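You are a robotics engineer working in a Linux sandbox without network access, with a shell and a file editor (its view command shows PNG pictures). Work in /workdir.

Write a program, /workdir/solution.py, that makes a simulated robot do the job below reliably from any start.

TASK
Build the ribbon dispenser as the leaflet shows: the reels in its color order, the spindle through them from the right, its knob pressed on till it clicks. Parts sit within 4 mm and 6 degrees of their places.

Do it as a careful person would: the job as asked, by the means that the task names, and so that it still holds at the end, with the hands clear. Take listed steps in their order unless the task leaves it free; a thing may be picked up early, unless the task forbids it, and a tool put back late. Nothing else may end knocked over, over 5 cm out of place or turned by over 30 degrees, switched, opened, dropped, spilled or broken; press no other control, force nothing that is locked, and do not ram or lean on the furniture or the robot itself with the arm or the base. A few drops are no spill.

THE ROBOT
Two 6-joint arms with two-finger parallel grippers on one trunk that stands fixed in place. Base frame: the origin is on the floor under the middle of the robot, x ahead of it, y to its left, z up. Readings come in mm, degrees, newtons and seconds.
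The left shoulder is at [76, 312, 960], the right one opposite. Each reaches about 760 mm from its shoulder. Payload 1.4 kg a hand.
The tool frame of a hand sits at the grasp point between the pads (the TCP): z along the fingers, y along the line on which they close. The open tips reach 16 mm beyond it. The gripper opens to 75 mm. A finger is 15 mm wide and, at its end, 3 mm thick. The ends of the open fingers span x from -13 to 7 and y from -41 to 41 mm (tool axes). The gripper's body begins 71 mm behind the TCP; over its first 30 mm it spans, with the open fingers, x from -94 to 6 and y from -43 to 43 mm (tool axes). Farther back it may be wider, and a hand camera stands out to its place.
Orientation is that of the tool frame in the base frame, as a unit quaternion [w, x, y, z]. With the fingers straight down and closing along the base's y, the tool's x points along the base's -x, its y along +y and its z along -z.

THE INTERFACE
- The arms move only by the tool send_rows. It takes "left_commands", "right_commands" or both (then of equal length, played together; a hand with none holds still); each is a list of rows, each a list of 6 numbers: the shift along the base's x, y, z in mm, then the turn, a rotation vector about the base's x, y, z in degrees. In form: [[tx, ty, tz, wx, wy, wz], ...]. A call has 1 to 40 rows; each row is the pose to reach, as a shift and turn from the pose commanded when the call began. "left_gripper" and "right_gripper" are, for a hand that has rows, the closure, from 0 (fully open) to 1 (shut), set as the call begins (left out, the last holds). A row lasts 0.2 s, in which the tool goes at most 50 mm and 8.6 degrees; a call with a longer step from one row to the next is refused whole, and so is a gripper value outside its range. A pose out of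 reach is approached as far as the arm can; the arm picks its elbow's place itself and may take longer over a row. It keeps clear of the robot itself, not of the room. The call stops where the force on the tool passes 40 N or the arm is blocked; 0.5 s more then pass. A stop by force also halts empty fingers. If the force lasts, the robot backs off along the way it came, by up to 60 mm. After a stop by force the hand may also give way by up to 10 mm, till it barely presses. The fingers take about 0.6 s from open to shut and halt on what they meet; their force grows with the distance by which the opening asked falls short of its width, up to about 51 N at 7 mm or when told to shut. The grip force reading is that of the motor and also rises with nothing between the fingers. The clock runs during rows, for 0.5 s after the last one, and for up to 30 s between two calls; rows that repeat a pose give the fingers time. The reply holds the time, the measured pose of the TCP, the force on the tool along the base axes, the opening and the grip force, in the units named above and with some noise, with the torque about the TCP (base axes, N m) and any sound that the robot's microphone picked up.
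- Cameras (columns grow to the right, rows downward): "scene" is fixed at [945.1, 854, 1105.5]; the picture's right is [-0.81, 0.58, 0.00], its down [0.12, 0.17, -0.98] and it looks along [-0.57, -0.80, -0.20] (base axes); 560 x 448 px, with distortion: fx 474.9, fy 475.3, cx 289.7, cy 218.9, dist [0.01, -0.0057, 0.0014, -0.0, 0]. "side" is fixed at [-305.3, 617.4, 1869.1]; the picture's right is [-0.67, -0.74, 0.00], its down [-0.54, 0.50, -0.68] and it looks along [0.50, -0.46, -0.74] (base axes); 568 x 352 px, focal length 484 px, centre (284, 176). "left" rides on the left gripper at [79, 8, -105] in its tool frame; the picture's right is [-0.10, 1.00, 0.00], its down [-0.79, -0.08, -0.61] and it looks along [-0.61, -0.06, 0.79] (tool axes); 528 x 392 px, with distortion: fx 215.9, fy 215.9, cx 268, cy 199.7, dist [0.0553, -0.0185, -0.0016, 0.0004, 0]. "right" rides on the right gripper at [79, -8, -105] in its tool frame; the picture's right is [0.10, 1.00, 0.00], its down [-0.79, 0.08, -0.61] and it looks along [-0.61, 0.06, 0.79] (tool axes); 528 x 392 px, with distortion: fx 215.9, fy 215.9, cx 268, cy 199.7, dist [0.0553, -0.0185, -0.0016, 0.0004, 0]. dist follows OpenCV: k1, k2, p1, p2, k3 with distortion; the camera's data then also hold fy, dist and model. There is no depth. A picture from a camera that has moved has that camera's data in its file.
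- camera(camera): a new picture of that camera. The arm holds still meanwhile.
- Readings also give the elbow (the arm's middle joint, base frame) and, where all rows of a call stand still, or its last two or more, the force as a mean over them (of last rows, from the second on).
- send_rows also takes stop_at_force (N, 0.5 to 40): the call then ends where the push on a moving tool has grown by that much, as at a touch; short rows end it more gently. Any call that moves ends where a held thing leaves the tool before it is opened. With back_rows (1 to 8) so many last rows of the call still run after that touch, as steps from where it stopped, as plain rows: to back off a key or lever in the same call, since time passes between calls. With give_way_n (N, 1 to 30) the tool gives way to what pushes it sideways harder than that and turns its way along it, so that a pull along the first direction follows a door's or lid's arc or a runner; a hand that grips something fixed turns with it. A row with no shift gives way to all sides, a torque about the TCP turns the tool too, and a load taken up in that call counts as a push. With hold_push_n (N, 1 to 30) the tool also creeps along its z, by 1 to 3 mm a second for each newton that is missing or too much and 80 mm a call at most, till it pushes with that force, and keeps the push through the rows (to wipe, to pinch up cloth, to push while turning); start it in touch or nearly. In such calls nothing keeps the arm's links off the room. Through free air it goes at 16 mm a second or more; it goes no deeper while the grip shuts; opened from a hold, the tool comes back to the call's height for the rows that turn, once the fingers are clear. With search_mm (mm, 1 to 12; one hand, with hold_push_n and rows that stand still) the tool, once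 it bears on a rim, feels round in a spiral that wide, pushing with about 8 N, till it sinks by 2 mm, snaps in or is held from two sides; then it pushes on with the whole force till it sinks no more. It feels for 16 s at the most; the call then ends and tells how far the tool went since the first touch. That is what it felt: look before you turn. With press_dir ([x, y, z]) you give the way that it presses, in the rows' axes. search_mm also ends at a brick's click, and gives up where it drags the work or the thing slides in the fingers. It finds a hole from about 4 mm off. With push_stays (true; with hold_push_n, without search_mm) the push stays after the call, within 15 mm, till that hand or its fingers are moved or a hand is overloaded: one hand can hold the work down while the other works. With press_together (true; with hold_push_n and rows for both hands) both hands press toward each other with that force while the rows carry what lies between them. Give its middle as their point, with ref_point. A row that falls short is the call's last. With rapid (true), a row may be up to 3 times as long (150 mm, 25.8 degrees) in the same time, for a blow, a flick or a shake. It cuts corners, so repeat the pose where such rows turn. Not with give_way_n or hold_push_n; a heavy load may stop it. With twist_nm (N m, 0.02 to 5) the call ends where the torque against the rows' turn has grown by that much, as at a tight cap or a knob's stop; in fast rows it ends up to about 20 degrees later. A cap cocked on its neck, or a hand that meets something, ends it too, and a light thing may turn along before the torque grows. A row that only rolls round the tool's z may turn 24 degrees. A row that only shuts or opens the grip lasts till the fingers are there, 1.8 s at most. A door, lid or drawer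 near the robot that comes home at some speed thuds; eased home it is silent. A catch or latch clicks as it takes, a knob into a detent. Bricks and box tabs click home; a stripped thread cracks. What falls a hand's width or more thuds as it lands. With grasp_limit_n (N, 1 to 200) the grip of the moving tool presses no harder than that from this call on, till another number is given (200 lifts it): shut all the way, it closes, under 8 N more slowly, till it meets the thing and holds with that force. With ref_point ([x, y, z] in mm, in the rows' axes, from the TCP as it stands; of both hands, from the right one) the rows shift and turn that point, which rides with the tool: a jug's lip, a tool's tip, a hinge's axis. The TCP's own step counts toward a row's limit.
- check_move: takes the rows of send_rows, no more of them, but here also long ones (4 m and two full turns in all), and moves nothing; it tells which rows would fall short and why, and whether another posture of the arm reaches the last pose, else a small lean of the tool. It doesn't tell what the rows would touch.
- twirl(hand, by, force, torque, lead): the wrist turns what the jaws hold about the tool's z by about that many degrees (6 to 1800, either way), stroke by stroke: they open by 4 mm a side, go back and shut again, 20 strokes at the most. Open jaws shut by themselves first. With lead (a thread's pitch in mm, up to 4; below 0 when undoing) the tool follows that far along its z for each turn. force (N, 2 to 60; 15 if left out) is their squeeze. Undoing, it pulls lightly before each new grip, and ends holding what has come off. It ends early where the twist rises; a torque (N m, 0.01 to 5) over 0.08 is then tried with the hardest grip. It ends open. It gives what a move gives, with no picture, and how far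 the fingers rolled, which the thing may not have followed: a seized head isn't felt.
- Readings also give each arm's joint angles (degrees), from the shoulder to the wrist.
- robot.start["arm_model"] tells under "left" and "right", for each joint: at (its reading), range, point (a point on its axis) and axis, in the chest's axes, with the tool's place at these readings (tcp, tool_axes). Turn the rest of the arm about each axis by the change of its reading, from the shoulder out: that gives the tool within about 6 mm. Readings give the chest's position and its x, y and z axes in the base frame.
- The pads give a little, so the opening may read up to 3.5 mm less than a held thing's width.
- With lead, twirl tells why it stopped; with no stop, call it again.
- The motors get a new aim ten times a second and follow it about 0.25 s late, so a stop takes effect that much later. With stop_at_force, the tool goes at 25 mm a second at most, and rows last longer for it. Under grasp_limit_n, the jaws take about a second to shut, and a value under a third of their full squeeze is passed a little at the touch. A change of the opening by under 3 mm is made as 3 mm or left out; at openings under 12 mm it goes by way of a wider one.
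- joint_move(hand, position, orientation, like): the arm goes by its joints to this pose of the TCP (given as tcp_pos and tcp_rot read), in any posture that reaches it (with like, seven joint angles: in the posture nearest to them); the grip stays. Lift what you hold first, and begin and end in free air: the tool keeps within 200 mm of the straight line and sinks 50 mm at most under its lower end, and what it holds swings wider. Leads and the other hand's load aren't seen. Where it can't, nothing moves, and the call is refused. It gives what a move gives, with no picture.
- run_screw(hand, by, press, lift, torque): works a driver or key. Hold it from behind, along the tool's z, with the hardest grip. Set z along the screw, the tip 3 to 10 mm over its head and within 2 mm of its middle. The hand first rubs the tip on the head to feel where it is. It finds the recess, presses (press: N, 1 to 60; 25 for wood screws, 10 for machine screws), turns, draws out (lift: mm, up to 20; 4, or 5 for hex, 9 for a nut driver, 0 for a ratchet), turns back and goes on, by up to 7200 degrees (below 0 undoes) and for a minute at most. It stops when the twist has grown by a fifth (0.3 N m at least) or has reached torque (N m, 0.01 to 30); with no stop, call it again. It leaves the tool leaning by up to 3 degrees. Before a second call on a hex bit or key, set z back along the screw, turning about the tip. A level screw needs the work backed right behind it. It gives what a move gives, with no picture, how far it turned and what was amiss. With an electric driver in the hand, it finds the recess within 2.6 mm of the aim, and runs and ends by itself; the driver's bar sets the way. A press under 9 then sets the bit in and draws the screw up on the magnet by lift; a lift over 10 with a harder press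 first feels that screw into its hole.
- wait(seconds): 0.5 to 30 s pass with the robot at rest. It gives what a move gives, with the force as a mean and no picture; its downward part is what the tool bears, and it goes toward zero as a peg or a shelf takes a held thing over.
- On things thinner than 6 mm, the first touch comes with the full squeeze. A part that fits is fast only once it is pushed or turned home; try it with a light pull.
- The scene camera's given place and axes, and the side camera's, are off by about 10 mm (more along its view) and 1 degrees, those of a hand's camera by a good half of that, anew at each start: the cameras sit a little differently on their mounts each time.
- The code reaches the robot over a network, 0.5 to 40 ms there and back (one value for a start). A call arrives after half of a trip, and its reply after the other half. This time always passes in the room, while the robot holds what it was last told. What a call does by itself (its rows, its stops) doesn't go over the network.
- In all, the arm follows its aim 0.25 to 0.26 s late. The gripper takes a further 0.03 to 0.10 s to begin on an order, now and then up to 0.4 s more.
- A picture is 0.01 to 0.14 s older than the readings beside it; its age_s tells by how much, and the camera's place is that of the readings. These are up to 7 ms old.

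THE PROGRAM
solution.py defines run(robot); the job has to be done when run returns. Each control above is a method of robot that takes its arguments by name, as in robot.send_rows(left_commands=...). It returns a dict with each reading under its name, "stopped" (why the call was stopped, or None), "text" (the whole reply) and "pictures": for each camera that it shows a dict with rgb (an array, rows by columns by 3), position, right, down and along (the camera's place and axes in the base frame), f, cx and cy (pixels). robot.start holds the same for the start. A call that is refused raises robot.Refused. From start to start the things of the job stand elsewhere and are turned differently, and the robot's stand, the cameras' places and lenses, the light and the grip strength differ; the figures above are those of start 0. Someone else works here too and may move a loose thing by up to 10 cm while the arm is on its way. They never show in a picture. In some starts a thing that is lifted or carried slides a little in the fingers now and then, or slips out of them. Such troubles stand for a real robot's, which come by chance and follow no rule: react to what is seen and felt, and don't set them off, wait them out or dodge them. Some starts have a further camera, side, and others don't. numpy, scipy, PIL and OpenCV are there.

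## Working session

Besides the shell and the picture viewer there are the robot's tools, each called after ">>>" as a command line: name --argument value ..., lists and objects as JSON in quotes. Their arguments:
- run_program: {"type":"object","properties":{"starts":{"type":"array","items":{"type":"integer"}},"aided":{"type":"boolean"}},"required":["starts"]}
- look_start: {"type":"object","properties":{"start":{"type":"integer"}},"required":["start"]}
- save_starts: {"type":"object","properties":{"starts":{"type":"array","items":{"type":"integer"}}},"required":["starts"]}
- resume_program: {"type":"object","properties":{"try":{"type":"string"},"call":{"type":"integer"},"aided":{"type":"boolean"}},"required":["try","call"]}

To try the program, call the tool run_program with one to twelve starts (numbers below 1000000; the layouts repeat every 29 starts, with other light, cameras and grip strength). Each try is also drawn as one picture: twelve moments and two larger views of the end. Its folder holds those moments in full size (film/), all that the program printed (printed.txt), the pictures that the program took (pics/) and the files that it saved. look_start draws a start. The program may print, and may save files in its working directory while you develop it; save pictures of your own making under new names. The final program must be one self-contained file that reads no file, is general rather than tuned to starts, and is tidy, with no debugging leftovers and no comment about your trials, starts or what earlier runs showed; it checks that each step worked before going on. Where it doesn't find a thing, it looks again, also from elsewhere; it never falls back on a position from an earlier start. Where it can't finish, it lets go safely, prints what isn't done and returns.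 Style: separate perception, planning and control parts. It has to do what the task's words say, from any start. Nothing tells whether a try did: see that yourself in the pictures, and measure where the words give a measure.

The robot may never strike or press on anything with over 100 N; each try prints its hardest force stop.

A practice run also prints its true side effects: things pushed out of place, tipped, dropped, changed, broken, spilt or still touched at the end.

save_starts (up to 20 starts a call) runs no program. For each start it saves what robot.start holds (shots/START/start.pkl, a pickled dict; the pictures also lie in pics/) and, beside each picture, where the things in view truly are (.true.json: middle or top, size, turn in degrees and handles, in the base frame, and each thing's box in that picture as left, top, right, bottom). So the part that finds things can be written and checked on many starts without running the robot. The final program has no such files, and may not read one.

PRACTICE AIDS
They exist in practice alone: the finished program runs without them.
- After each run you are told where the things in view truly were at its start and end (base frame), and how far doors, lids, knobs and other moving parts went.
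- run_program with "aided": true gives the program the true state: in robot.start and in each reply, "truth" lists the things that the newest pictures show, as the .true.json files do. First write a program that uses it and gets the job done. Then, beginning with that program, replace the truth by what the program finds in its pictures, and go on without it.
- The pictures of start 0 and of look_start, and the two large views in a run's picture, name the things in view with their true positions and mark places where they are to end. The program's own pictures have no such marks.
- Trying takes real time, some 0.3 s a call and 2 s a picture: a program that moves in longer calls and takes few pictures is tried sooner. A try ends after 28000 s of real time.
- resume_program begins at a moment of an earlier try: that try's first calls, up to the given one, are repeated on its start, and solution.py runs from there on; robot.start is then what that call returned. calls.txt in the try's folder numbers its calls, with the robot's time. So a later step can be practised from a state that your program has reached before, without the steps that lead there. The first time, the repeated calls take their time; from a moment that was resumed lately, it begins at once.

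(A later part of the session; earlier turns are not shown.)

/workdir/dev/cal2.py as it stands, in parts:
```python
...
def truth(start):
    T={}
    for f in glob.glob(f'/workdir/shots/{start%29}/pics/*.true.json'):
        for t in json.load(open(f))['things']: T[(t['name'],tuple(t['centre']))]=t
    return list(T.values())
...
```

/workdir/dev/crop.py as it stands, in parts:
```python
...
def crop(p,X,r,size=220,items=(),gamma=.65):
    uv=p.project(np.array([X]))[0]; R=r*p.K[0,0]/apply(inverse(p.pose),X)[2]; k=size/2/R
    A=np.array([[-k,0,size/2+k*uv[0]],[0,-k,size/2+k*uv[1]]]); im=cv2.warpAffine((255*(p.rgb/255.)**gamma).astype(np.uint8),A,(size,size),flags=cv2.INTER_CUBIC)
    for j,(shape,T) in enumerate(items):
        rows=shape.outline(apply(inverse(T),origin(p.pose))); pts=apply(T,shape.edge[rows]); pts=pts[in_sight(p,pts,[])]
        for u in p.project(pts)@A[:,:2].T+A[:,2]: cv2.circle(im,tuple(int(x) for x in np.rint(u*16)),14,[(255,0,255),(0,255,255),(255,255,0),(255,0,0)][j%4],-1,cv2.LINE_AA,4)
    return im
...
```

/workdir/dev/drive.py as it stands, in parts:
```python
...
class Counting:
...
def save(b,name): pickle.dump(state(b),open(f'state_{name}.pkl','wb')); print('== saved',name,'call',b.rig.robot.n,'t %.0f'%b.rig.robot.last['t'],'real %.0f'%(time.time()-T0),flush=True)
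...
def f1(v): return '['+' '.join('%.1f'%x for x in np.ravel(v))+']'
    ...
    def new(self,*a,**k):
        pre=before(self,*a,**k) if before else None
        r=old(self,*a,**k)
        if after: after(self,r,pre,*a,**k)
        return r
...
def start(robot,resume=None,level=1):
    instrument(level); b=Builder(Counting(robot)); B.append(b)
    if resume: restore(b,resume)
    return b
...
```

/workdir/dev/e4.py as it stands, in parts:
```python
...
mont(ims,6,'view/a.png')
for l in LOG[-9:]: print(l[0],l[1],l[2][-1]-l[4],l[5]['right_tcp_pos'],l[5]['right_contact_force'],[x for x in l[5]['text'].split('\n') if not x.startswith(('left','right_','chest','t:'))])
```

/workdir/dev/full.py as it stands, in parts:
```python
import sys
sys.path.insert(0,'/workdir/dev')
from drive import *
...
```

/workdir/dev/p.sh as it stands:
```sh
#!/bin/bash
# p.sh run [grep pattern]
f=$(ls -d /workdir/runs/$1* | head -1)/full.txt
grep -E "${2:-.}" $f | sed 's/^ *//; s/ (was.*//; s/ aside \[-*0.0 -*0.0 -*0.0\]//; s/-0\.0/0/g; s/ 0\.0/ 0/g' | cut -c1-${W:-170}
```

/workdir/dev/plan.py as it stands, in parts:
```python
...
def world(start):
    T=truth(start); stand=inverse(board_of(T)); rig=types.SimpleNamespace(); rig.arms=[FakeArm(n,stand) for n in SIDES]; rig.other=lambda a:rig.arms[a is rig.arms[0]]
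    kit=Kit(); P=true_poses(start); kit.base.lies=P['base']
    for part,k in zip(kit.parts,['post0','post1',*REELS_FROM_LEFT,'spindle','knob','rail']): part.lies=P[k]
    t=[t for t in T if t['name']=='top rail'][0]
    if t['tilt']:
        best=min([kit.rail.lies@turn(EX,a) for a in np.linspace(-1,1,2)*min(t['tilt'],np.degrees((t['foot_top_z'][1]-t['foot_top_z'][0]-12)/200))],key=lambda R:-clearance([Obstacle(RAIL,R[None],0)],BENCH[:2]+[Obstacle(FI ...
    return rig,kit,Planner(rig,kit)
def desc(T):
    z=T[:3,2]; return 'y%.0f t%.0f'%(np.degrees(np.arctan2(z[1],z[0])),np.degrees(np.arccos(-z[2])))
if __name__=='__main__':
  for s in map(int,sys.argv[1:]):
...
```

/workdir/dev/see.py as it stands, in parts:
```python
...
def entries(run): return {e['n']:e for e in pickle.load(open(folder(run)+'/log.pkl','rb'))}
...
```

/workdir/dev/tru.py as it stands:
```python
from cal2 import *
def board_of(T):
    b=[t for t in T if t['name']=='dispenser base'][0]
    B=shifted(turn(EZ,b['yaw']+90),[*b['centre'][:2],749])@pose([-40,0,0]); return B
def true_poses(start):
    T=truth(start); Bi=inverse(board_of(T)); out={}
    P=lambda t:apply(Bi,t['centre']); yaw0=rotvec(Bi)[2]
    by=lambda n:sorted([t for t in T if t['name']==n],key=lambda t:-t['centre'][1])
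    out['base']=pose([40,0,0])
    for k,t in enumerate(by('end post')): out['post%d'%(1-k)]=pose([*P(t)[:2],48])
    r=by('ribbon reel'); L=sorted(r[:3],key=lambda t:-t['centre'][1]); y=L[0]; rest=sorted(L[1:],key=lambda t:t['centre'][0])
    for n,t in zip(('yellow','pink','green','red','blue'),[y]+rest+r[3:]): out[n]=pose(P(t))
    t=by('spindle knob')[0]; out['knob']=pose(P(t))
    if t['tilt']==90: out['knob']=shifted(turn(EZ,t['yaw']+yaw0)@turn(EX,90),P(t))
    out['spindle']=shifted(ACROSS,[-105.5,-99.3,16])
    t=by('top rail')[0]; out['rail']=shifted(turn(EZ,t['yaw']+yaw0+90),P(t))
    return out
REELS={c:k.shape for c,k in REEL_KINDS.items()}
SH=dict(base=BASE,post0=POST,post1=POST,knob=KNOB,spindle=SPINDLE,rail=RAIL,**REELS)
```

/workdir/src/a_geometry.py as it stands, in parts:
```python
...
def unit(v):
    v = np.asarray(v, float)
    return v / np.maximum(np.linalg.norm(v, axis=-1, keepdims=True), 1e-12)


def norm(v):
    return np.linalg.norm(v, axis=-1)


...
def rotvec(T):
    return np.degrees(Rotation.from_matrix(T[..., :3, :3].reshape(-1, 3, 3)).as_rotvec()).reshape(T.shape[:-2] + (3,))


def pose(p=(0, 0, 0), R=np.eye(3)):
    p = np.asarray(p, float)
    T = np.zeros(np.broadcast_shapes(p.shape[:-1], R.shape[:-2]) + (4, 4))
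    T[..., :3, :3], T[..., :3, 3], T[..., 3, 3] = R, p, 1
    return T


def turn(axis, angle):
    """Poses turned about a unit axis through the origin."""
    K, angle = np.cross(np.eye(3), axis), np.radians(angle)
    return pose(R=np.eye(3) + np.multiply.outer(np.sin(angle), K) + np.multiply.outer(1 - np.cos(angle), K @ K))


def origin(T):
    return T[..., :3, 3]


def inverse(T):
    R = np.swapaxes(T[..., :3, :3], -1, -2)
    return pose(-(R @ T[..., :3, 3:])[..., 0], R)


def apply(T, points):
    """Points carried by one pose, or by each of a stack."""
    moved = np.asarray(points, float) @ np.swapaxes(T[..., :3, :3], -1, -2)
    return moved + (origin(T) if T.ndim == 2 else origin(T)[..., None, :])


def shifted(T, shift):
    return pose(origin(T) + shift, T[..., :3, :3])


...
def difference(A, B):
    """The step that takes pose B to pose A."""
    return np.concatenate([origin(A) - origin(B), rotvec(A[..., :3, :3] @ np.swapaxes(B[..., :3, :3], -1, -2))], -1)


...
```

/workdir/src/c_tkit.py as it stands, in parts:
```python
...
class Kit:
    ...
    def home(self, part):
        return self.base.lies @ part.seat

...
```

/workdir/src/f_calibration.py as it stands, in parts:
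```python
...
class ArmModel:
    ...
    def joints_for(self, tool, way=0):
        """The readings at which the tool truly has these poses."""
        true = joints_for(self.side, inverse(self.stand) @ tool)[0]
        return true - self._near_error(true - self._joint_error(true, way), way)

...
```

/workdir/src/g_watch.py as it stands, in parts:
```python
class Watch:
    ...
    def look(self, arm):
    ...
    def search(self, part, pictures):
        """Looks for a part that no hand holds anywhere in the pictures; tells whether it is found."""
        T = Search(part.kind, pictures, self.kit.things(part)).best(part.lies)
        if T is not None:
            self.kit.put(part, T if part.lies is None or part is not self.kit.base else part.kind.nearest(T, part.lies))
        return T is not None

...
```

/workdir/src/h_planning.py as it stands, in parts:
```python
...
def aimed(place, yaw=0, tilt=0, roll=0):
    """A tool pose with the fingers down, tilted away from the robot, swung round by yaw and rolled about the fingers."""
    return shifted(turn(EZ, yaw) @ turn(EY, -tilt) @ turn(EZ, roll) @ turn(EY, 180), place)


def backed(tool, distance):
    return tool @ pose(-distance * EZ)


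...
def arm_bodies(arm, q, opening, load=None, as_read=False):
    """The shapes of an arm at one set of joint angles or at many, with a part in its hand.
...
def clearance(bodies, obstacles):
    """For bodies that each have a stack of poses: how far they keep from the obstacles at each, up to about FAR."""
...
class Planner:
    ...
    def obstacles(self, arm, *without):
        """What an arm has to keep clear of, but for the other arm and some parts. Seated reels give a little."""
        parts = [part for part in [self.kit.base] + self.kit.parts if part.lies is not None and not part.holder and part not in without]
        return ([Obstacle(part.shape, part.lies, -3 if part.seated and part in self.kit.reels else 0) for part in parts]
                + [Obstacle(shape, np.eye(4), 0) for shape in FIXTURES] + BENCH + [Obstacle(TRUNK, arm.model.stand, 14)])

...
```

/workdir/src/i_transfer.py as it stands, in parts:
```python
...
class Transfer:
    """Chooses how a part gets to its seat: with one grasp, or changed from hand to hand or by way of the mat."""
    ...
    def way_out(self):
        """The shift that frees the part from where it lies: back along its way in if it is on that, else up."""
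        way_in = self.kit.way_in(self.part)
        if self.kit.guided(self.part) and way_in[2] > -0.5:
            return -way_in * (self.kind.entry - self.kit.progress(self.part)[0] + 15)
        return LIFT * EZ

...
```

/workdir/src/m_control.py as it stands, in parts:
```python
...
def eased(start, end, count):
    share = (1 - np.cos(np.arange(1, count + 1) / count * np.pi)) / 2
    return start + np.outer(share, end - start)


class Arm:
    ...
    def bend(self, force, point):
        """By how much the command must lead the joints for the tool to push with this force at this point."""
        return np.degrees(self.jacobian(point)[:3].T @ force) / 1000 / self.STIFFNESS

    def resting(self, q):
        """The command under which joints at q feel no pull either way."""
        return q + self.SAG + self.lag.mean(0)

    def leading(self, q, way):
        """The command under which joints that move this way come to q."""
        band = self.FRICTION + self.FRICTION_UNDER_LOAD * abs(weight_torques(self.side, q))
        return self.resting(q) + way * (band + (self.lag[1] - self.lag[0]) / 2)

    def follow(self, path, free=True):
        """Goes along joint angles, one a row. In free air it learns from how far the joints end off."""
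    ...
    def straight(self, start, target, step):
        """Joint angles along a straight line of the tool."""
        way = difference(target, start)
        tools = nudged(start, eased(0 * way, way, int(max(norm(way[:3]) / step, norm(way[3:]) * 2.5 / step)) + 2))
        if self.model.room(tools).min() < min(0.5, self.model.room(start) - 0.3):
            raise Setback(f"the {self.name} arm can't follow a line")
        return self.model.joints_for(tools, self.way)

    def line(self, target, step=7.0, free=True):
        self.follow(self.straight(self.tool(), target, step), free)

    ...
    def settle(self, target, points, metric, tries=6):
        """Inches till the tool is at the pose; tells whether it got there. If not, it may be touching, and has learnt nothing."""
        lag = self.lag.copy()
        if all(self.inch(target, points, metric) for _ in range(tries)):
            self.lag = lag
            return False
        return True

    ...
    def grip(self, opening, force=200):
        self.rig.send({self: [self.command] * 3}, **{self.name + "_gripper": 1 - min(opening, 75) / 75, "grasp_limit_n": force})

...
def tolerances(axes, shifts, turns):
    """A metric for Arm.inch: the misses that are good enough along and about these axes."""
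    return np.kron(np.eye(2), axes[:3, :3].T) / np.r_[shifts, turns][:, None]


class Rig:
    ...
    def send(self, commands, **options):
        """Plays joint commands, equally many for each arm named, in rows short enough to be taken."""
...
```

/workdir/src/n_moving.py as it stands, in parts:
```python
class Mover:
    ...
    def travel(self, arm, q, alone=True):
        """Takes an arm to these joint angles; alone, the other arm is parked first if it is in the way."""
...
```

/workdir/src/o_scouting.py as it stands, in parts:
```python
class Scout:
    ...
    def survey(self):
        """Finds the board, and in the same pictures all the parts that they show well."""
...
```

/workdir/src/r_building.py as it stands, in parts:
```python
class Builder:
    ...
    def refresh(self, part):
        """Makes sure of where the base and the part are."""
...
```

```bash
cd /workdir; cat /tmp/plan.txt | cut -c1-170; dev/p.sh 028_start3 | sed -n '/PLAN knob/,$p' | head -24; dev/p.sh 028_start3 '^[a-zA-Z]|saved' | head -30
```

```text
0 7s ri FAIL(no way) | le L 0.0 | re R>L 4.3 | ye L>R 2.5 | bl R>L 2.6 | pi L>R 2.5 | gr L>R 4.5 | sp R 0.1 | kn L 2.0 | to FAIL(the to)
1 6s ri L 0.0 | le L 0.0 | re R>L 4.1 | ye L>R 2.7 | bl R>L 2.5 | pi L>R 2.4 | gr L>R 4.3 | sp R 5.0 | kn L 2.0 | to R 1.2
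2 6s ri L 0.0 | le L 0.0 | re R>L 4.3 | ye L>R 2.6 | bl R>L 2.6 | pi L>R 2.5 | gr L>R 4.2 | sp R 0.3 | kn L 2.0 | to R 4.4
3 8s ri L 0.0 | le L 0.0 | re R>L 4.3 | ye L>R 2.6 | bl R>L 2.7 | pi L>R 3.2 | gr L>R 5.7 | sp R 0.7 | kn L 2.1 | to R 0.2
4 7s ri L 0.0 | le L 0.0 | re R>L 4.3 | ye L>R 2.7 | bl R>L 2.5 | pi L>R 2.6 | gr L>R 4.3 | sp R 0.1 | kn L 2.0 | to R 0.0
5 6s ri L 0.0 | le L 0.0 | re R>L 4.2 | ye L>R 2.6 | bl R>L 2.7 | pi L>R 2.4 | gr L>R 4.4 | sp R 1.1 | kn L 2.1 | to R 0.1
6 10s ri R 0.0 | le L 0.0 | re R>L 4.1 | ye L>R 2.6 | bl R>L 2.6 | pi L>R 2.3 | gr L>R 4.2 | sp R 0.0 | kn FAIL(no way) | to R 2.5
7 10s ri L 0.1 | le L 0.0 | re R>L 4.3 | ye L>R 2.7 | bl R>L 2.5 | pi R>L 2.4 | gr L>R 4.3 | sp R 0.1 | kn FAIL(no way) | to R 0.5
8 21s ri FAIL(no way) | le L 0.0 | re R>L 4.2 | ye L>R 2.4 | bl R>L 2.8 | pi L>R 2.3 | gr L>R 4.6 | sp R 0.0 | kn FAIL(no way) | to FAIL(the to)
9 15s ri R 2.2 | le L 0.0 | re R>L 4.2 | ye L>R 2.7 | bl R>L 3.3 | pi L>R 2.3 | gr L>R 4.4 | sp R 0.0 | kn FAIL(no way) | to FAIL(the to)
10 10s ri R 0.0 | le L 0.0 | re R>L 4.3 | ye L>R 2.6 | bl R>L 2.7 | pi L>R 2.6 | gr L>R 4.3 | sp R 0.0 | kn FAIL(no way) | to R 0.6
11 6s ri L 0.0 | le L 0.0 | re R>L 4.3 | ye L>R 2.7 | bl R>L 2.5 | pi L>R 2.4 | gr L>R 4.2 | sp R 0.1 | kn L 2.1 | to R 1.5
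12 5s ri R 2.3 | le L 0.0 | re R>L 4.2 | ye L>R 2.9 | bl R>L 2.4 | pi L>R 2.5 | gr L>R 4.2 | sp R 0.0 | kn L 3.6 | to R 0.5
13 8s ri FAIL(no way) | le L 0.0 | re R>L 4.6 | ye L>R 2.4 | bl R>L 3.1 | pi L>R 2.7 | gr L>R 5.0 | sp R 0.0 | kn FAIL(no way) | to FAIL(the to)
14 5s ri L 0.0 | le L 0.0 | re R>L 4.2 | ye L>R 2.8 | bl R>L 2.8 | pi L>R 2.7 | gr L>R 4.3 | sp R 0.4 | kn L 2.0 | to R 0.9
15 8s ri L 0.0 | le L 0.0 | re R>L 4.3 | ye L>R 2.3 | bl R>L 2.5 | pi L>R 2.4 | gr L>R 4.2 | sp R 0.1 | kn FAIL(no way) | to R 0.2
16 5s ri L 0.0 | le L 0.0 | re R>L 4.3 | ye L>R 2.8 | bl R>L 2.7 | pi L>R 2.5 | gr L>R 4.2 | sp R 1.0 | kn L 2.1 | to R 2.4
17 9s ri FAIL(no way) | le L 0.0 | re R>L 4.3 | ye L>R 2.2 | bl R>L 2.7 | pi L>R 2.7 | gr L>R 4.2 | sp R 0.0 | kn FAIL(no way) | to FAIL(the to)
18 6s ri FAIL(no way) | le L 0.0 | re R>L 4.0 | ye L>R 2.5 | bl R>L 2.9 | pi L>R 2.4 | gr L>R 4.3 | sp R 0.0 | kn L 3.0 | to FAIL(the to)
19 6s ri FAIL(no way) | le L 0.0 | re R>L 4.1 | ye L>R 2.5 | bl R>L 2.6 | pi L>R 2.5 | gr L>R 4.5 | sp R 0.0 | kn L 2.3 | to R 1.0
20 5s ri L 0.0 | le L 0.0 | re R>L 4.4 | ye L>R 2.6 | bl R>L 2.6 | pi L>R 2.5 | gr L>R 4.2 | sp R 0.3 | kn L 2.0 | to R 0.7
21 7s ri L 0.0 | le L 0.0 | re R>L 4.3 | ye L>R 2.7 | bl R>L 2.5 | pi L>R 2.4 | gr L>R 4.5 | sp R 0.1 | kn R_L 5.1 | to R 0.7
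22 8s ri R 2.3 | le L 0.0 | re R>L 4.2 | ye L>R 2.7 | bl R>L 2.5 | pi L>R 2.5 | gr L>R 4.3 | sp R 0.0 | kn FAIL(no way) | to R 1.1
23 6s ri L 0.0 | le L 0.0 | re R>L 4.3 | ye L>R 2.7 | bl R>L 2.5 | pi L>R 2.6 | gr L>R 4.3 | sp R 0.1 | kn R>L 7.6 | to R 0.2
24 10s ri FAIL(no way) | le L 2.9 | re R>L 4.3 | ye L>R 2.4 | bl R>L 6.5 | pi L>R 2.4 | gr L>R 4.9 | sp R 0.0 | kn FAIL(no way) | to R>L 10.6
25 10s ri FAIL(no way) | le L 0.0 | re R>L 4.3 | ye L>R 2.4 | bl R>L 2.9 | pi L>R 2.4 | gr L>R 4.2 | sp R 0.0 | kn FAIL(no way) | to R 2.1
26 5s ri L 0.0 | le L 0.0 | re R>L 4.6 | ye L>R 2.9 | bl R>L 2.6 | pi L>R 2.5 | gr L>R 4.2 | sp R 0.3 | kn L 2.0 | to FAIL(the to)
27 5s ri L 0.0 | le L 0.0 | re R>L 4.2 | ye L>R 3.0 | bl R>L 2.5 | pi L>R 2.4 | gr L>R 4.2 | sp R 0.2 | kn L 2.2 | to R 0.1
28 10s ri FAIL(no way) | le L 0.0 | re R>L 4.1 | ye L>R 2.4 | bl R>L 2.6 | pi L>R 2.4 | gr L>R 4.3 | sp R 0.0 | kn FAIL(no way) | to R 0.5
[386] PLAN knob: right w24 yaw-97 tilt0 air to left w24 at [-73.7 -144.4 181.3] cost 4.8  1.4s
[390] knob moved [1.5 -3.0 0 0 0 0]
[395] grasped, opening 22.2
[399] knob held moved [1.2 2.7 -3.5 1.6 2.9 2.8]
[402] knob held NOT SURE
knob: the knob is not seen in the other hand
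[404] PLAN knob: right w24 yaw4 tilt58 mat to right w24 at [-100.0 -280.0 10.0] cost 7.0  3.4s
[412] knob moved [-2.1 0.6 1.2 -0.1 -0.1 0]
[412] PLAN knob: right w24 yaw-24 tilt0 air to left w24 at [-73.5 63.4 112.6] cost 4.5  1.4s
[415] knob moved [0.1 -0.1 -0.1 -0.9 -2.4 0]
[418] grasped, opening 22.2
[420] knob held moved [2.2 -1.0 -3.8 0.9 1.6 0]
[427] knob held NOT SURE
knob: the knob is not seen in the other hand
[429] PLAN knob: right w24 yaw51 tilt58 air to left w24 at [-83.6 -90.5 160.8] cost 4.1  0.7s
[434] knob held NOT SURE
knob: the knob is not seen in the other hand
[436] PLAN knob: right w24 yaw31 tilt42 air to left w24 at [20.0 -85.5 178.2] cost 4.5  0.7s
[443] knob held NOT SURE
knob: the knob is not seen in the other hand
[445] PLAN knob: right w24 yaw56 tilt28 air to left w24 at [-71.2 -167.0 158.1] cost 4.3  0.7s
[450] knob held NOT SURE
knob: the knob is not seen in the other hand
[452] PLAN knob: right w24 yaw57 tilt41 air to left w24 at [-40.3 6.0 161.1] cost 4.3  0.7s
== saved survey call 40 t 79 real 65
== saved 0 call 76 t 161 real 110
== saved 1 call 105 t 208 real 142
== saved 2 call 145 t 293 real 190
== saved 3 call 184 t 382 real 241
== saved 4 call 225 t 473 real 294
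== saved 5 call 265 t 559 real 342
green reel: the green reel is 64 mm from where it was
== saved 6 call 320 t 684 real 412
spindle: the spindle is not seen in the hand
== saved 7 call 378 t 785 real 483
knob: the knob is not seen in the other hand
knob: the knob is not seen in the other hand
knob: the knob is not seen in the other hand
knob: the knob is not seen in the other hand
knob: the knob is not seen in the other hand
knob: the knob is not seen in the other hand
knob: the knob is not seen in the other hand
knob: the knob is not seen in the other hand
GIVEUP the knob is not fitted
calls 484 pictures 133 real 645
```

```bash
cd /workdir; cat > dev/why.py <<'E'
from plan import *
def setup(s,name):
    rig,kit,pl=world(s)
    for part in kit.parts:
        if part.name.startswith(name): return rig,kit,pl,part
        part.lies=kit.home(part); part.seated=True
def report(tr,tag,ways_of,T,opening,grasps):
    gs=[g._replace(tool=a@g.tool) for g in grasps for a in tr.kind.symmetries]; tools=T@np.array([g.tool for g in gs]); ways=ways_of(tools)
    for arm in tr.arms:
        room=arm.model.room(ways).min(1); ok=np.flatnonzero(room>0)
        if not len(ok): print('  ',tag,arm.name,'room max %.1f'%room.max()); continue
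        cl=np.min([clearance(arm_bodies(arm,arm.model.joints_for(ways[ok,k]),np.array([opening(gs[i]) for i in ok])),tr.obstacles[arm]) for k in range(ways.shape[1])],0)
        best=np.argsort(-np.minimum(room[ok]/2,cl))[:3]
        print('  ',tag,arm.name,len(ok),' ; '.join('%s w%d r%.0f c%.1f'%(desc(tools[ok[i]]),gs[ok[i]].width,room[ok[i]],cl[i]) for i in best))
if __name__=='__main__':
  for s in map(int,sys.argv[2:]):
    rig,kit,pl,part=setup(s,sys.argv[1]); tr=Transfer(pl,part)
    print(s,'board',-origin(rig.arms[0].model.stand)[:2].round(),'yaw %.0f'%-rotvec(rig.arms[0].model.stand)[2],'part',origin(part.lies).round(),rotvec(part.lies).round())
    report(tr,'take',lambda t:np.stack([t,backed(t,STAND_OFF),shifted(t,tr.way_out())],1),part.lies,open_width,part.kind.grasps)
    report(tr,'seat',tr.seat_way,kit.home(part),lambda g:g.width+4,[g for g in part.kind.grasps if g.final])
E
python3 dev/why.py right 0 13 24 19;python3 dev/why.py knob 6 13 15 24; python3 dev/why.py top 0 8 9 13 17 18 26
```

```text
0 board [516. -27.] yaw -1 part [ 89. 201.  48.] [0. 0. 0.]
   take left 6 y0 t50 w12 r33 c21.4 ; y0 t40 w12 r26 c30.0 ; y0 t30 w12 r16 c30.0
   take right room max -8.1
   seat left 4 y0 t60 w12 r13 c0.0 ; y0 t80 w12 r24 c-11.4 ; y0 t90 w12 r24 c-12.7
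   seat right 7 y0 t50 w12 r38 c14.1 ; y0 t40 w12 r31 c12.6 ; y0 t30 w12 r23 c11.7
13 board [565. -40.] yaw -0 part [ 90. 200.  48.] [0. 0. 0.]
   take left 6 y0 t50 w12 r24 c21.4 ; y0 t40 w12 r14 c30.0 ; y0 t60 w12 r31 c4.1
   take right room max -29.5
   seat left 3 y0 t80 w12 r14 c-11.4 ; y0 t90 w12 r14 c-12.7 ; y0 t70 w12 r8 c-14.2
   seat right 7 y0 t50 w12 r30 c14.1 ; y0 t40 w12 r22 c12.6 ; y0 t30 w12 r11 c11.7
24 board [ 565. -140.] yaw -0 part [ 90. 200.  48.] [0. 0. 0.]
   take left 5 y0 t50 w12 r14 c17.7 ; y0 t60 w12 r23 c5.9 ; y0 t70 w12 r28 c-5.3
   take right 3 y0 t70 w12 r11 c-5.3 ; y0 t80 w12 r15 c-19.3 ; y0 t90 w12 r16 c-30.4
   seat left room max -41.7
   seat right 7 y0 t50 w12 r35 c14.1 ; y0 t40 w12 r28 c12.6 ; y0 t30 w12 r19 c11.7
19 board [515. -40.] yaw -0 part [ 90. 200.  48.] [0. 0. 0.]
   take left 6 y0 t50 w12 r33 c14.9 ; y0 t40 w12 r26 c30.0 ; y0 t30 w12 r16 c30.0
   take right 1 y0 t90 w12 r0 c-12.3
   seat left 4 y0 t60 w12 r11 c0.0 ; y0 t80 w12 r22 c-11.4 ; y0 t90 w12 r23 c-12.7
   seat right 7 y0 t50 w12 r38 c14.1 ; y0 t40 w12 r31 c12.6 ; y0 t30 w12 r23 c11.7
6 board [ 461. -133.] yaw -0 part [ -85. -273.   10.] [0. 0. 0.]
   take left room max -13.3
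   take right 278 y0 t0 w24 r17 c7.0 ; y0 t0 w24 r17 c7.0 ; y0 t0 w24 r38 c7.0
   seat left 194 y-55 t60 w24 r45 c6.1 ; y-49 t69 w24 r26 c6.1 ; y-63 t52 w24 r40 c6.1
   seat right 202 y-0 t75 w24 r30 c4.4 ; y-21 t47 w24 r21 c4.4 ; y-16 t76 w24 r22 c4.4
13 board [565. -40.] yaw -0 part [ -69. -236.   10.] [0. 0. 0.]
   take left 32 y-75 t90 w20 r11 c-9.6 ; y-45 t90 w20 r5 c-9.6 ; y-90 t90 w20 r4 c-16.3
   take right 242 y0 t0 w24 r19 c7.0 ; y0 t0 w24 r25 c7.0 ; y0 t0 w24 r19 c7.0
   seat left 208 y-75 t47 w24 r17 c6.1 ; y-63 t52 w24 r29 c6.1 ; y-49 t69 w24 r37 c6.1
   seat right 158 y-0 t75 w24 r12 c4.4 ; y-0 t75 w24 r11 c4.3 ; y-0 t90 w24 r9 c2.5
15 board [465. -40.] yaw -0 part [-171. -270.    6.] [0. 0. 0.]
   take left 69 y-60 t45 w24 r13 c-0.4 ; y-75 t45 w24 r13 c-0.4 ; y-90 t45 w24 r10 c-0.7
   take right 311 y0 t0 w24 r42 c7.3 ; y0 t0 w24 r42 c7.3 ; y180 t15 w24 r35 c6.0
   seat left 220 y-90 t45 w24 r27 c6.1 ; y-75 t47 w24 r37 c6.1 ; y-63 t52 w24 r45 c6.1
   seat right 178 y-0 t75 w24 r27 c4.4 ; y-16 t76 w24 r12 c4.4 ; y-0 t75 w24 r27 c4.3
24 board [ 565. -140.] yaw -0 part [-128. -264.   10.] [0. 0. 0.]
   take left room max -31.8
   take right 268 y0 t0 w24 r28 c7.0 ; y0 t0 w24 r28 c7.0 ; y0 t0 w24 r29 c7.0
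   seat left 195 y-46 t79 w24 r21 c6.1 ; y-55 t60 w24 r30 c6.1 ; y-49 t69 w24 r35 c6.1
   seat right 192 y-0 t75 w24 r30 c4.4 ; y-16 t76 w24 r20 c4.4 ; y-17 t61 w24 r14 c4.4
0 board [516. -27.] yaw -1 part [ 171. -337.    4.] [  0.   6. 172.]
   take left room max -125.1
   take right 37 y-68 t93 w12 r3 c-5.5 ; y-38 t92 w12 r13 c-7.3 ; y-38 t92 w12 r8 c-10.0
   seat left 88 y-90 t70 w30 r20 c14.7 ; y-90 t70 w30 r20 c14.5 ; y-90 t70 w30 r19 c7.3
   seat right 152 y90 t70 w30 r19 c14.5 ; y90 t70 w30 r19 c14.7 ; y90 t60 w30 r18 c17.4
8 board [570. -91.] yaw -0 part [ 153. -151.    6.] [0. 0. 7.]
   take left room max -62.0
   take right 54 y52 t90 w12 r14 c-6.2 ; y52 t90 w12 r17 c-7.3 ; y52 t90 w12 r17 c-7.3
   seat left 10 y-90 t80 w30 r9 c0.9 ; y-90 t80 w30 r9 c0.5 ; y-90 t80 w30 r5 c-1.3
   seat right 8 y90 t70 w30 r1 c-11.0 ; y90 t70 w30 r0 c-11.3 ; y90 t80 w30 r6 c-12.3
9 board [ 515. -140.] yaw -0 part [ 176. -342.    4.] [ -4.   1. -17.]
   take left room max -212.6
   take right 55 y-47 t92 w12 r2 c-8.0 ; y-77 t93 w12 r9 c-8.7 ; y-62 t93 w12 r13 c-14.0
   seat left 32 y-90 t70 w30 r14 c14.7 ; y-90 t70 w30 r14 c14.5 ; y-90 t70 w30 r17 c5.5
   seat right 178 y90 t60 w30 r14 c17.4 ; y90 t60 w30 r14 c17.4 ; y90 t40 w30 r13 c7.9
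13 board [565. -40.] yaw -0 part [  75. -262.   11.] [  0.   4. 172.]
   take left room max -51.7
   take right 24 y-53 t92 w12 r12 c-9.5 ; y-23 t91 w12 r1 c-15.9 ; y-53 t92 w12 r12 c-16.3
   seat left 24 y-90 t70 w30 r4 c5.5 ; y-90 t70 w30 r4 c4.8 ; y-90 t70 w30 r3 c14.7
   seat right 24 y90 t80 w30 r7 c7.7 ; y90 t80 w30 r6 c7.1 ; y90 t70 w30 r3 c7.0
17 board [515. -90.] yaw -0 part [ 122. -328.   14.] [ 0.  0. 10.]
   take left room max -99.2
   take right 40 y-80 t80 w30 r10 c-6.8 ; y-80 t90 w12 r2 c-7.0 ; y-80 t80 w30 r10 c-7.4
   seat left 57 y-90 t70 w30 r19 c14.7 ; y-90 t70 w30 r18 c14.5 ; y-90 t70 w30 r16 c7.3
   seat right 176 y90 t60 w30 r16 c17.4 ; y90 t60 w30 r16 c17.4 ; y90 t60 w30 r16 c18.5
18 board [515. -90.] yaw -0 part [ 158. -263.    6.] [  0.   0. 179.]
   take left room max -95.7
   take right 35 y-46 t90 w12 r17 c-7.5 ; y29 t90 w12 r10 c-8.4 ; y-61 t90 w12 r11 c-11.6
   seat left 57 y-90 t70 w30 r19 c14.7 ; y-90 t70 w30 r18 c14.5 ; y-90 t70 w30 r16 c7.3
   seat right 176 y90 t60 w30 r16 c17.4 ; y90 t60 w30 r16 c17.4 ; y90 t60 w30 r16 c18.5
26 board [515.  10.] yaw -0 part [ 137. -268.   13.] [  -0.    7. -172.]
   take left room max -19.4
   take right 28 y-37 t87 w12 r19 c-7.5 ; y-52 t86 w12 r13 c-8.7 ; y-37 t87 w12 r4 c-11.4
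   seat left 126 y-90 t70 w30 r20 c14.5 ; y-90 t70 w30 r20 c14.7 ; y-90 t60 w30 r16 c17.4
   seat right 114 y90 t70 w30 r21 c14.5 ; y90 t70 w30 r21 c14.7 ; y90 t60 w30 r16 c17.4
```

```bash
cd /workdir; cat > solution.py <<'E'
import sys
sys.path.insert(0,'/workdir/dev')
from drive import *
@guarded
def run(robot):
    b=start(robot); kit=b.kit; rail=kit.rail; arm=b.rig.arms[1]
    b.scout.survey(); b.refresh(rail); save(b,'survey')
    T=rail.lies; print('rail',f1(origin(T)),f1(rotvec(T)))
    if T[0,0]<0: T=T@turn(EZ,180)
    arm.grip(60)
    tip=pose([6,0,16])
    best=None
    for t in (35,40,43,46,48):
        tool=T@aimed([-6,0,6],0,t)@inverse(tip)
        print(t,'room',arm.model.room(tool),arm.model.room(shifted(tool,25*EZ)),'clear',clearance(arm_bodies(arm,arm.model.joints_for(tool[None]),60),b.planner.obstacles(arm,rail)))
        if best is None and arm.model.room(shifted(tool,25*EZ))>2: best=tool
    tool=best
    b.mover.travel(arm,arm.model.joints_for(shifted(backed(tool,20),25*EZ)))
    b.watch.look(arm)
    arm.line(shifted(tool,2*EZ)); b.watch.look(arm)
    arm.settle(shifted(tool,1*EZ),[(0,0,16)],tolerances(np.eye(4),(2,4,2),(0.5,3,3)),4)
    point=apply(arm.tool(),[6,0,16])
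    def rep(tag):
        p=b.watch.look(arm); ok=b.watch.follow(rail,[p]) or b.watch.search(rail,[p])
        print(tag,'tip',f1(apply(arm.tool(),[6,0,16])),'rot',f1(difference(arm.tool(),tool)[3:]),'rail',ok,f1(origin(rail.lies)),f1(rotvec(rail.lies)),'F',f1(b.rig.robot.last['right_contact_force']))
    rep('hover')
    N=7.0
    q0=arm.q; down=arm.bend(-N*EZ,point)
    b.rig.send({arm:[arm.resting(q0)+f*down for f in (.2,.4,.6,.8,1,1,1)]}); rep('pressed')
    start_=arm.tool()
    for k in range(1,4):
        d=np.array([-15,8,0.])
        path=arm.straight(shifted(start_,(k-1)*d),shifted(start_,k*d),4)
        way=np.sign(path[-1]-path[0]); lead=arm.bend(-N*EZ+0.5*N*unit(d),apply(arm.tool(),[6,0,16]))
        cmds=list(arm.leading(path,way)+lead); b.rig.send({arm:cmds+cmds[-1:]*2}); rep('drag%d'%k)
    b.rig.send({arm:np.linspace(arm.command,arm.resting(arm.q),5)[1:]})
    arm.line(shifted(arm.tool(),30*EZ),free=False); rep('end')
E
```

```text
(no output)
```

>>> run_program --starts '[8]' --aided true

```text
start 8: the program ran to its end; ended at 142 s after 55 calls; force stops 1, the hardest at 40 N; side effects: ribbon board is still touched; picture: runs/029_start8/film.png
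truly, at the start (base frame, mm): dispenser base middle [610.0, -91.0, 771.0], turned -90.0 degrees; end post middle [659.0, 110.0, 799.0], turned -90.0 degrees; end post middle [658.0, 190.0, 799.0], turned -90.0 degrees; ribbon reel middle [535.0, -290.0, 760.0], turned -133.0 degrees; ribbon reel middle [475.0, 256.0, 760.0], turned 52.0 degrees; ribbon reel middle [500.0, -479.0, 760.0], turned 177.0 degrees; ribbon reel middle [439.0, 111.0, 760.0], turned -124.0 degrees; ribbon reel middle [563.0, 159.0, 760.0], turned -122.0 degrees; reel spindle middle [465.0, -97.0, 765.0], turned -180.0 degrees; top rail middle [723.0, -242.0, 755.0], turned -83.0 degrees; spindle knob middle [455.0, -343.0, 759.0], turned -135.0 degrees
truly, at the end (base frame, mm): dispenser base middle [610.0, -91.0, 771.0], turned -90.0 degrees; end post middle [659.0, 110.0, 799.0], turned -90.0 degrees; end post middle [658.0, 190.0, 799.0], turned -90.0 degrees; ribbon reel middle [535.0, -290.0, 760.0], turned -133.0 degrees; ribbon reel middle [475.0, 256.0, 760.0], turned 52.0 degrees; ribbon reel middle [500.0, -479.0, 760.0], turned 177.0 degrees; ribbon reel middle [439.0, 111.0, 760.0], turned -124.0 degrees; ribbon reel middle [563.0, 159.0, 760.0], turned -122.0 degrees; reel spindle middle [465.0, -97.0, 765.0], turned -180.0 degrees; top rail middle [724.0, -242.0, 755.0], turned -83.0 degrees; spindle knob middle [455.0, -343.0, 759.0], turned -135.0 degrees; ribbon dispenser board middle [570.0, -91.0, 752.0], turned -90.0 degrees; ribbon dispenser leaflet middle [887.0, -44.0, 873.0], turned -94.0 degrees
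rail [151.8 -151.9 6.0] [-0.0 -0.0 7.0]
hover tip [145.4 -152.7 13.8] rot [0.1 -0.1 0.0] rail True [151.4 -151.7 6.0] [0.0 -0.0 7.0] F [5.1 0.8 -0.5]
pressed tip [139.6 -153.2 10.9] rot [-0.0 1.4 0.0] rail True [151.4 -151.9 6.0] [0.0 -0.0 7.0] F [-2.4 -0.3 5.8]
   [54] stops so far: 1, the hardest at 40 N | stopped in row 4 (right hand): the force on the tool passed its limit at 40 N (the readings a
    raise Setback(f"a move ended early ({reply['stopped'] or 'out of reach'})")
lib.Setback: a move ended early (stopped in row 4 (right hand): the force on the tool passed its limit at 40 N (the readings are from after 
calls 55 pictures 6 real 87
seated: []
```

```bash
cd /workdir; dev/p.sh 029 | head -30 | cut -c1-260; grep -n "stopped in row" runs/029_start8/full.txt | head -1; python3 - <<'E'
import pickle
import sys; sys.path.insert(0,'/workdir/dev')
from see import *
E=entries('029')
for n,e in E.items(): print(n,e['arm'],e['q'],e['located'],e['fit'])
E
python3 dev/see.py 029 top 0 48 50 52 2>&1 | tail -1
```

```text
[40] base at [40.3 -0.1 0]
[40] top rail at [151.3 -152.0 6.0]
[40] right post at [89.3 200.1 48.0]
[40] left post at [90.2 280.1 48.0]
[40] red reel at [-37.0 -199.0 11.0]
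[40] yellow reel at [-93.1 347.1 11.0]
[40] blue reel at [-73.2 -387.7 11.0]
[40] pink reel at [-130.1 203.1 11.0]
[40] green reel at [-5.0 250.0 11.0]
[40] spindle at [-106.7 -100.2 16.0]
[40] knob at [-117.3 -250.9 10.0]
== saved survey call 45 t 125 real 77
rail [151.8 -151.9 6.0] [0 0 7.0]
35 room -13.633801032263948 -15.792513520613328 clear [11.17]
40 room 5.997999538695353 4.690562605190106 clear [11.67]
43 room 11.30718539070497 10.53121231612262 clear [7.31]
46 room 15.239257574480767 14.712566761512608 clear [-0.41]
48 room 17.438390645780824 17.031500425151435 clear [-2.84]
hover tip [145.4 -152.7 13.8] rot [0.1 -0.1 0] rail True [151.4 -151.7 6.0] [0.0 0 7.0] F [5.1 0.8 -0.5]
pressed tip [139.6 -153.2 10.9] rot [0 1.4 0] rail True [151.4 -151.9 6.0] [0.0 0 7.0] F [-2.4 -0.3 5.8]
[54] stops so far: 1, the hardest at 40 N | stopped in row 4 (right hand): the force on the tool passed its limit at 40 N (the readings are from after the stop); the comm
[55] stops so far: 1, the hardest at 40 N
cmds=list(arm.leading(path,way)+lead); b.rig.send({arm:cmds+cmds[-1:]*2}); rep('drag%d'%k)
~~~~~~~~~~^^^^^^^^^^^^^^^^^^^^^^^^
File "/workdir/src/m_control.py", line 193, in send
raise Setback(f"a move ended early ({reply['stopped'] or 'out of reach'})")
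lib.Setback: a move ended early (stopped in row 4 (right hand): the force on the tool passed its limit at 40 N (the readings are from after the stop); the commanded pose 
calls 55 pictures 6 real 87
21:   [54] stops so far: 1, the hardest at 40 N | stopped in row 4 (right hand): the force on the tool passed its limit at 40 N (the readings are from after the stop); the commanded pose is now the measured one
42 right [  6.3   58.13  48.5   27.08  85.   -53.63] True (1725, np.float64(0.9103084698650362))
45 right [ 12.94  60.08  50.96  43.87 116.8  104.9 ] True (1864, np.float64(0.9307257065087821))
48 right [ 4.43 66.28 44.6  26.02 88.    0.23] True (1794, np.float64(0.9383112508447413))
50 right [ 4.46 74.9  36.5  25.7  88.02  0.3 ] True (2323, np.float64(0.8821909112224425))
51 right [ 4.46 74.9  36.5  25.7  88.02  0.3 ] True (2283, np.float64(0.868795403977348))
53 right [ 4.52 75.2  36.39 27.29 87.99  0.22] True (2362, np.float64(0.8630219780274784))
KeyError: 52
```

```bash
cd /workdir; grep "stopped in row" runs/029_start8/printed.txt runs/029_start8/calls.txt | head -2 | cut -c1-400; cat > solution.py <<'E'
import sys
sys.path.insert(0,'/workdir/dev')
from drive import *
@guarded
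def run(robot):
    b=start(robot,'/workdir/runs/029_start8/state_survey.pkl'); kit=b.kit; rail=kit.rail; arm=b.rig.arms[1]
    arm.grip(60)
    F=lambda:f1(b.rig.robot.last['right_contact_force'])+f1(b.rig.robot.last['right_torque'])
    b.mover.travel(arm,np.array([4.4,50,70,26,88,0.]))
    for q3 in (62,54,47,41,36,32,29,32,36,41,47,54,62):
        q=np.array([4.4,85-q3/2,q3,26,88,0.]); q[3]=180+40-q[1]-q[2]-88
        path=eased(arm.q,q,5); way=np.sign(q-arm.q)*[0,1,1,1,0,0]; c=list(arm.leading(path,way))
        try:
            b.rig.send({arm:c+c[-1:]*2}); print('q3',q3,f1(arm.q[1:4]),F())
        except Setback as e: print('q3',q3,'STOP',F(),b.rig.robot.last['text'][-300:])
E
```

```text
runs/029_start8/printed.txt:   [54] stops so far: 1, the hardest at 40 N | stopped in row 4 (right hand): the force on the tool passed its limit at 40 N (the readings a
runs/029_start8/printed.txt:lib.Setback: a move ended early (stopped in row 4 (right hand): the force on the tool passed its limit at 40 N (the readings are from after 
```

>>> resume_program --try "029_start8" --call 45 --aided true

```text
start 8: the program ran to its end; ended at 158 s after 15 calls; force stops 0; side effects: none; picture: runs/030_start8/film.png
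truly, at the start (base frame, mm): dispenser base middle [610.0, -91.0, 771.0], turned -90.0 degrees; end post middle [659.0, 110.0, 799.0], turned -90.0 degrees; end post middle [658.0, 190.0, 799.0], turned -90.0 degrees; ribbon reel middle [535.0, -290.0, 760.0], turned -133.0 degrees; ribbon reel middle [475.0, 256.0, 760.0], turned 52.0 degrees; ribbon reel middle [500.0, -479.0, 760.0], turned 177.0 degrees; ribbon reel middle [439.0, 111.0, 760.0], turned -124.0 degrees; ribbon reel middle [563.0, 159.0, 760.0], turned -122.0 degrees; reel spindle middle [465.0, -97.0, 765.0], turned -180.0 degrees; top rail middle [723.0, -242.0, 755.0], turned -83.0 degrees; spindle knob middle [455.0, -343.0, 759.0], turned -135.0 degrees
truly, at the end (base frame, mm): dispenser base middle [610.0, -91.0, 771.0], turned -90.0 degrees; end post middle [659.0, 110.0, 799.0], turned -90.0 degrees; end post middle [658.0, 190.0, 799.0], turned -90.0 degrees; ribbon reel middle [535.0, -290.0, 760.0], turned -133.0 degrees; ribbon reel middle [475.0, 256.0, 760.0], turned 52.0 degrees; ribbon reel middle [500.0, -479.0, 760.0], turned 177.0 degrees; ribbon reel middle [439.0, 111.0, 760.0], turned -124.0 degrees; ribbon reel middle [563.0, 159.0, 760.0], turned -122.0 degrees; reel spindle middle [465.0, -97.0, 765.0], turned -180.0 degrees; top rail middle [723.0, -242.0, 755.0], turned -83.0 degrees; spindle knob middle [455.0, -343.0, 759.0], turned -135.0 degrees; ribbon dispenser board middle [570.0, -91.0, 752.0], turned -90.0 degrees; ribbon dispenser leaflet middle [887.0, -44.0, 873.0], turned -94.0 degrees
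q3 29 [71.5 27.5 33.3] [-12.6 -0.7 0.2][0.0 -0.1 0.0]
q3 32 [69.2 31.1 31.5] [13.8 1.1 -0.1][0.0 0.1 -0.0]
q3 36 [67.0 36.2 28.7] [16.0 0.4 -0.2][-0.0 0.1 0.0]
q3 41 [64.7 40.7 26.4] [17.0 2.4 0.3][-0.0 0.1 0.0]
q3 47 [61.6 46.8 23.3] [16.0 1.3 0.0][-0.0 0.1 -0.0]
q3 54 [58.2 53.9 19.7] [14.9 1.3 -1.1][-0.0 0.1 -0.0]
q3 62 [54.1 62.0 15.6] [13.3 0.2 -0.9][-0.0 0.1 0.0]
calls 60 pictures 0 real 54
seated: []
```

```bash
cd /workdir; dev/p.sh 030 | head -30
```

```text
q3 62 [54.5 61.4 16.5] [-11.8 -0.7 0.3][0.0 0.1 0]
q3 54 [58.6 53.2 20.8] [-7.9 -1.0 0][0.0 -0.1 0]
q3 47 [61.8 46.6 24.1] [-15.6 -1.1 -1.5][0.0 -0.1 0]
q3 41 [65.0 40.5 27.0] [-16.9 -0.5 -1.0][0.0 -0.1 0]
q3 36 [67.7 35.0 29.8] [-15.2 -1.4 0][0.0 -0.1 0]
q3 32 [69.5 31.4 31.6] [-14.3 -1.3 -1.0][0.0 -0.1 0]
q3 29 [71.5 27.5 33.3] [-12.6 -0.7 0.2][0.0 -0.1 0]
q3 32 [69.2 31.1 31.5] [13.8 1.1 -0.1][0.0 0.1 0]
q3 36 [67.0 36.2 28.7] [16.0 0.4 -0.2][0 0.1 0]
q3 41 [64.7 40.7 26.4] [17.0 2.4 0.3][0 0.1 0]
q3 47 [61.6 46.8 23.3] [16.0 1.3 0][0 0.1 0]
q3 54 [58.2 53.9 19.7] [14.9 1.3 -1.1][0 0.1 0]
q3 62 [54.1 62.0 15.6] [13.3 0.2 -0.9][0 0.1 0]
calls 60 pictures 0 real 54
```

```bash
cd /workdir; F=1 S=420 C=2 python3 dev/see.py 029 top 60 51 53; python3 - <<'E'
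from PIL import Image
import glob
a=Image.open('/workdir/view/a.png'); im=Image.open('/workdir/runs/029_start8/film.png'); w,h=im.size
b=im.crop((640,600,1280,1000)); o=Image.new('RGB',(a.size[0]+640,420)); o.paste(a,(0,0)); o.paste(b,(a.size[0],0)); o.resize((o.size[0]*3//4,315)).save('/workdir/view/a.png')
E
```

```text
(no output)
```

View /workdir/view/a.png

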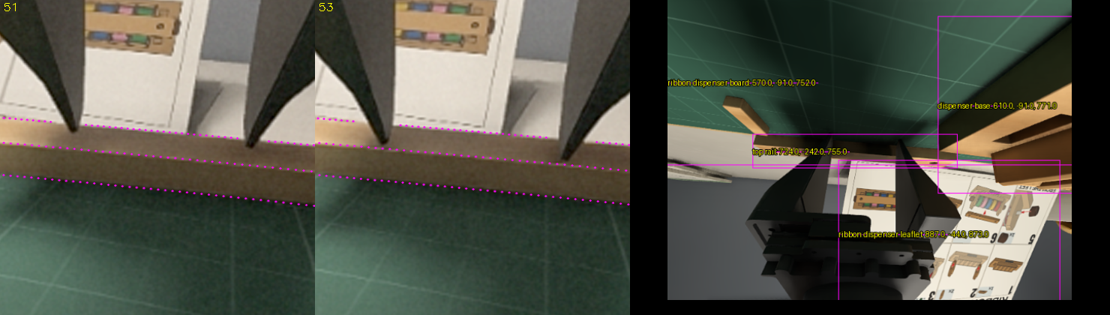

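```bash
cd /workdir; cat > /tmp/r.py <<'E'
import sys; sys.path.insert(0,'/workdir/dev')
from plan import *
for s in range(29):
    T=truth(s); t=[t for t in T if t['name']=='top rail'][0]; P=true_poses(s); B=board_of(T); k=[t for t in T if t['name']=='spindle knob'][0]
    c=np.array(t['centre']); r=c[:2]-[60,-300]; ax=(B@P['rail'])[:2,1]
    print(s,'board',origin(B)[:2].round(),'rail',origin(P['rail']).round(),'yaw %.0f'%((rotvec(P['rail'])[2]+90)%180-90),'tilt',t['tilt'],'z',np.array(t['foot_top_z'])-749,'d %.0f off-tangent %.0f'%(norm(r),np.degrees(np.arcsin(abs(unit(r)@ax)))),'| knob',origin(P['knob']).round(),k['tilt'])
E
python3 /tmp/r.py
```

```text
0 board [515. -36.] rail [ 171. -337.    4.] yaw -8 tilt 14 z [-9. 17.] d 625 off-tangent 2 | knob [-151. -206.   10.] 0
1 board [458.  58.] rail [ 155. -309.    8.] yaw -79 tilt 6 z [-9. 24.] d 555 off-tangent 84 | knob [-103. -224.   10.] 0
2 board [515.  10.] rail [ 197. -320.    4.] yaw 75 tilt 4 z [-9. 16.] d 652 off-tangent 76 | knob [ -86. -210.   10.] 0
3 board [410.  59.] rail [  97. -332.   14.] yaw -5 tilt 0 z [ 8. 20.] d 454 off-tangent 8 | knob [-147. -290.   10.] 0
4 board [415. -40.] rail [ 134. -310.   12.] yaw -20 tilt 4 z [ 0. 25.] d 492 off-tangent 14 | knob [ -81. -243.   10.] 0
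5 board [415.  10.] rail [ 171. -320.    9.] yaw -82 tilt 14 z [-9. 26.] d 526 off-tangent 81 | knob [-137. -233.   10.] 0
6 board [ 461. -133.] rail [ 178. -345.    3.] yaw 15 tilt 9 z [-9. 15.] d 606 off-tangent 32 | knob [ -85. -273.   10.] 0
7 board [469. -47.] rail [ 156. -275.    6.] yaw -81 tilt 0 z [ 0. 12.] d 561 off-tangent 79 | knob [ -88. -331.   10.] 0
8 board [570. -91.] rail [ 153. -151.    6.] yaw 7 tilt 0 z [ 0. 12.] d 666 off-tangent 2 | knob [-115. -252.   10.] 0
9 board [ 515. -140.] rail [ 176. -342.    4.] yaw -17 tilt 9 z [-9. 16.] d 657 off-tangent 1 | knob [-109. -285.   10.] 0
10 board [ 458. -133.] rail [ 159. -316.    7.] yaw 43 tilt 6 z [-9. 23.] d 577 off-tangent 58 | knob [ -68. -207.   10.] 0
11 board [408. -43.] rail [ 134. -313.    6.] yaw -89 tilt 0 z [ 0. 12.] d 490 off-tangent 82 | knob [-112. -221.   10.] 0
12 board [465. -90.] rail [ 174. -279.    7.] yaw 73 tilt 8 z [-9. 23.] d 583 off-tangent 80 | knob [-108. -215.   10.] 0
13 board [565. -40.] rail [  75. -262.   11.] yaw -8 tilt 21 z [ 0. 22.] d 580 off-tangent 8 | knob [ -69. -236.   10.] 0
14 board [513.  21.] rail [ 168. -334.    9.] yaw -64 tilt 18 z [-9. 27.] d 627 off-tangent 62 | knob [-159. -274.   10.] 0
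15 board [465. -40.] rail [ 116. -320.   13.] yaw 36 tilt 4 z [ 0. 26.] d 524 off-tangent 43 | knob [-171. -270.    6.] 29
16 board [415.  10.] rail [ 148. -169.    6.] yaw 6 tilt 0 z [ 0. 12.] d 522 off-tangent 10 | knob [ -57. -252.   10.] 0
17 board [515. -90.] rail [ 122. -328.   14.] yaw 10 tilt 0 z [ 8. 20.] d 589 off-tangent 22 | knob [ -89. -216.   10.] 0
18 board [515. -90.] rail [ 158. -263.    6.] yaw -1 tilt 0 z [ 0. 12.] d 615 off-tangent 4 | knob [-156. -212.   10.] 0
19 board [515. -40.] rail [ 203. -256.    7.] yaw 82 tilt 6 z [-9. 23.] d 658 off-tangent 82 | knob [-140. -249.   10.] 0
20 board [515.  10.] rail [ 120. -237.   14.] yaw -24 tilt 0 z [ 8. 20.] d 580 off-tangent 31 | knob [ -73. -234.   10.] 0
21 board [415. -40.] rail [ 193. -323.    3.] yaw -29 tilt 5 z [-9. 15.] d 552 off-tangent 22 | knob [-147. -314.   10.] 0
22 board [465. -90.] rail [  95. -341.   14.] yaw -11 tilt 0 z [ 8. 20.] d 517 off-tangent 4 | knob [ -92. -275.   10.] 0
23 board [415. -40.] rail [ 167. -323.    5.] yaw 49 tilt 6 z [-9. 20.] d 526 off-tangent 56 | knob [-182. -210.    2.] 90
24 board [ 565. -140.] rail [ 188. -343.    8.] yaw 78 tilt 6 z [-9. 25.] d 717 off-tangent 87 | knob [-128. -264.   10.] 0
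25 board [517. -88.] rail [ 150. -312.    6.] yaw 84 tilt 0 z [ 0. 12.] d 611 off-tangent 87 | knob [-150. -293.   10.] 0
26 board [515.  10.] rail [ 137. -268.   13.] yaw 8 tilt 16 z [-1. 27.] d 593 off-tangent 4 | knob [-100. -240.   10.] 0
27 board [460. -21.] rail [ 189. -333.    4.] yaw -62 tilt 4 z [-9. 17.] d 586 off-tangent 57 | knob [-104. -277.   10.] 0
28 board [510. -42.] rail [ 139. -325.   11.] yaw -76 tilt 15 z [-5. 27.] d 593 off-tangent 70 | knob [-150. -277.   10.] 0
```

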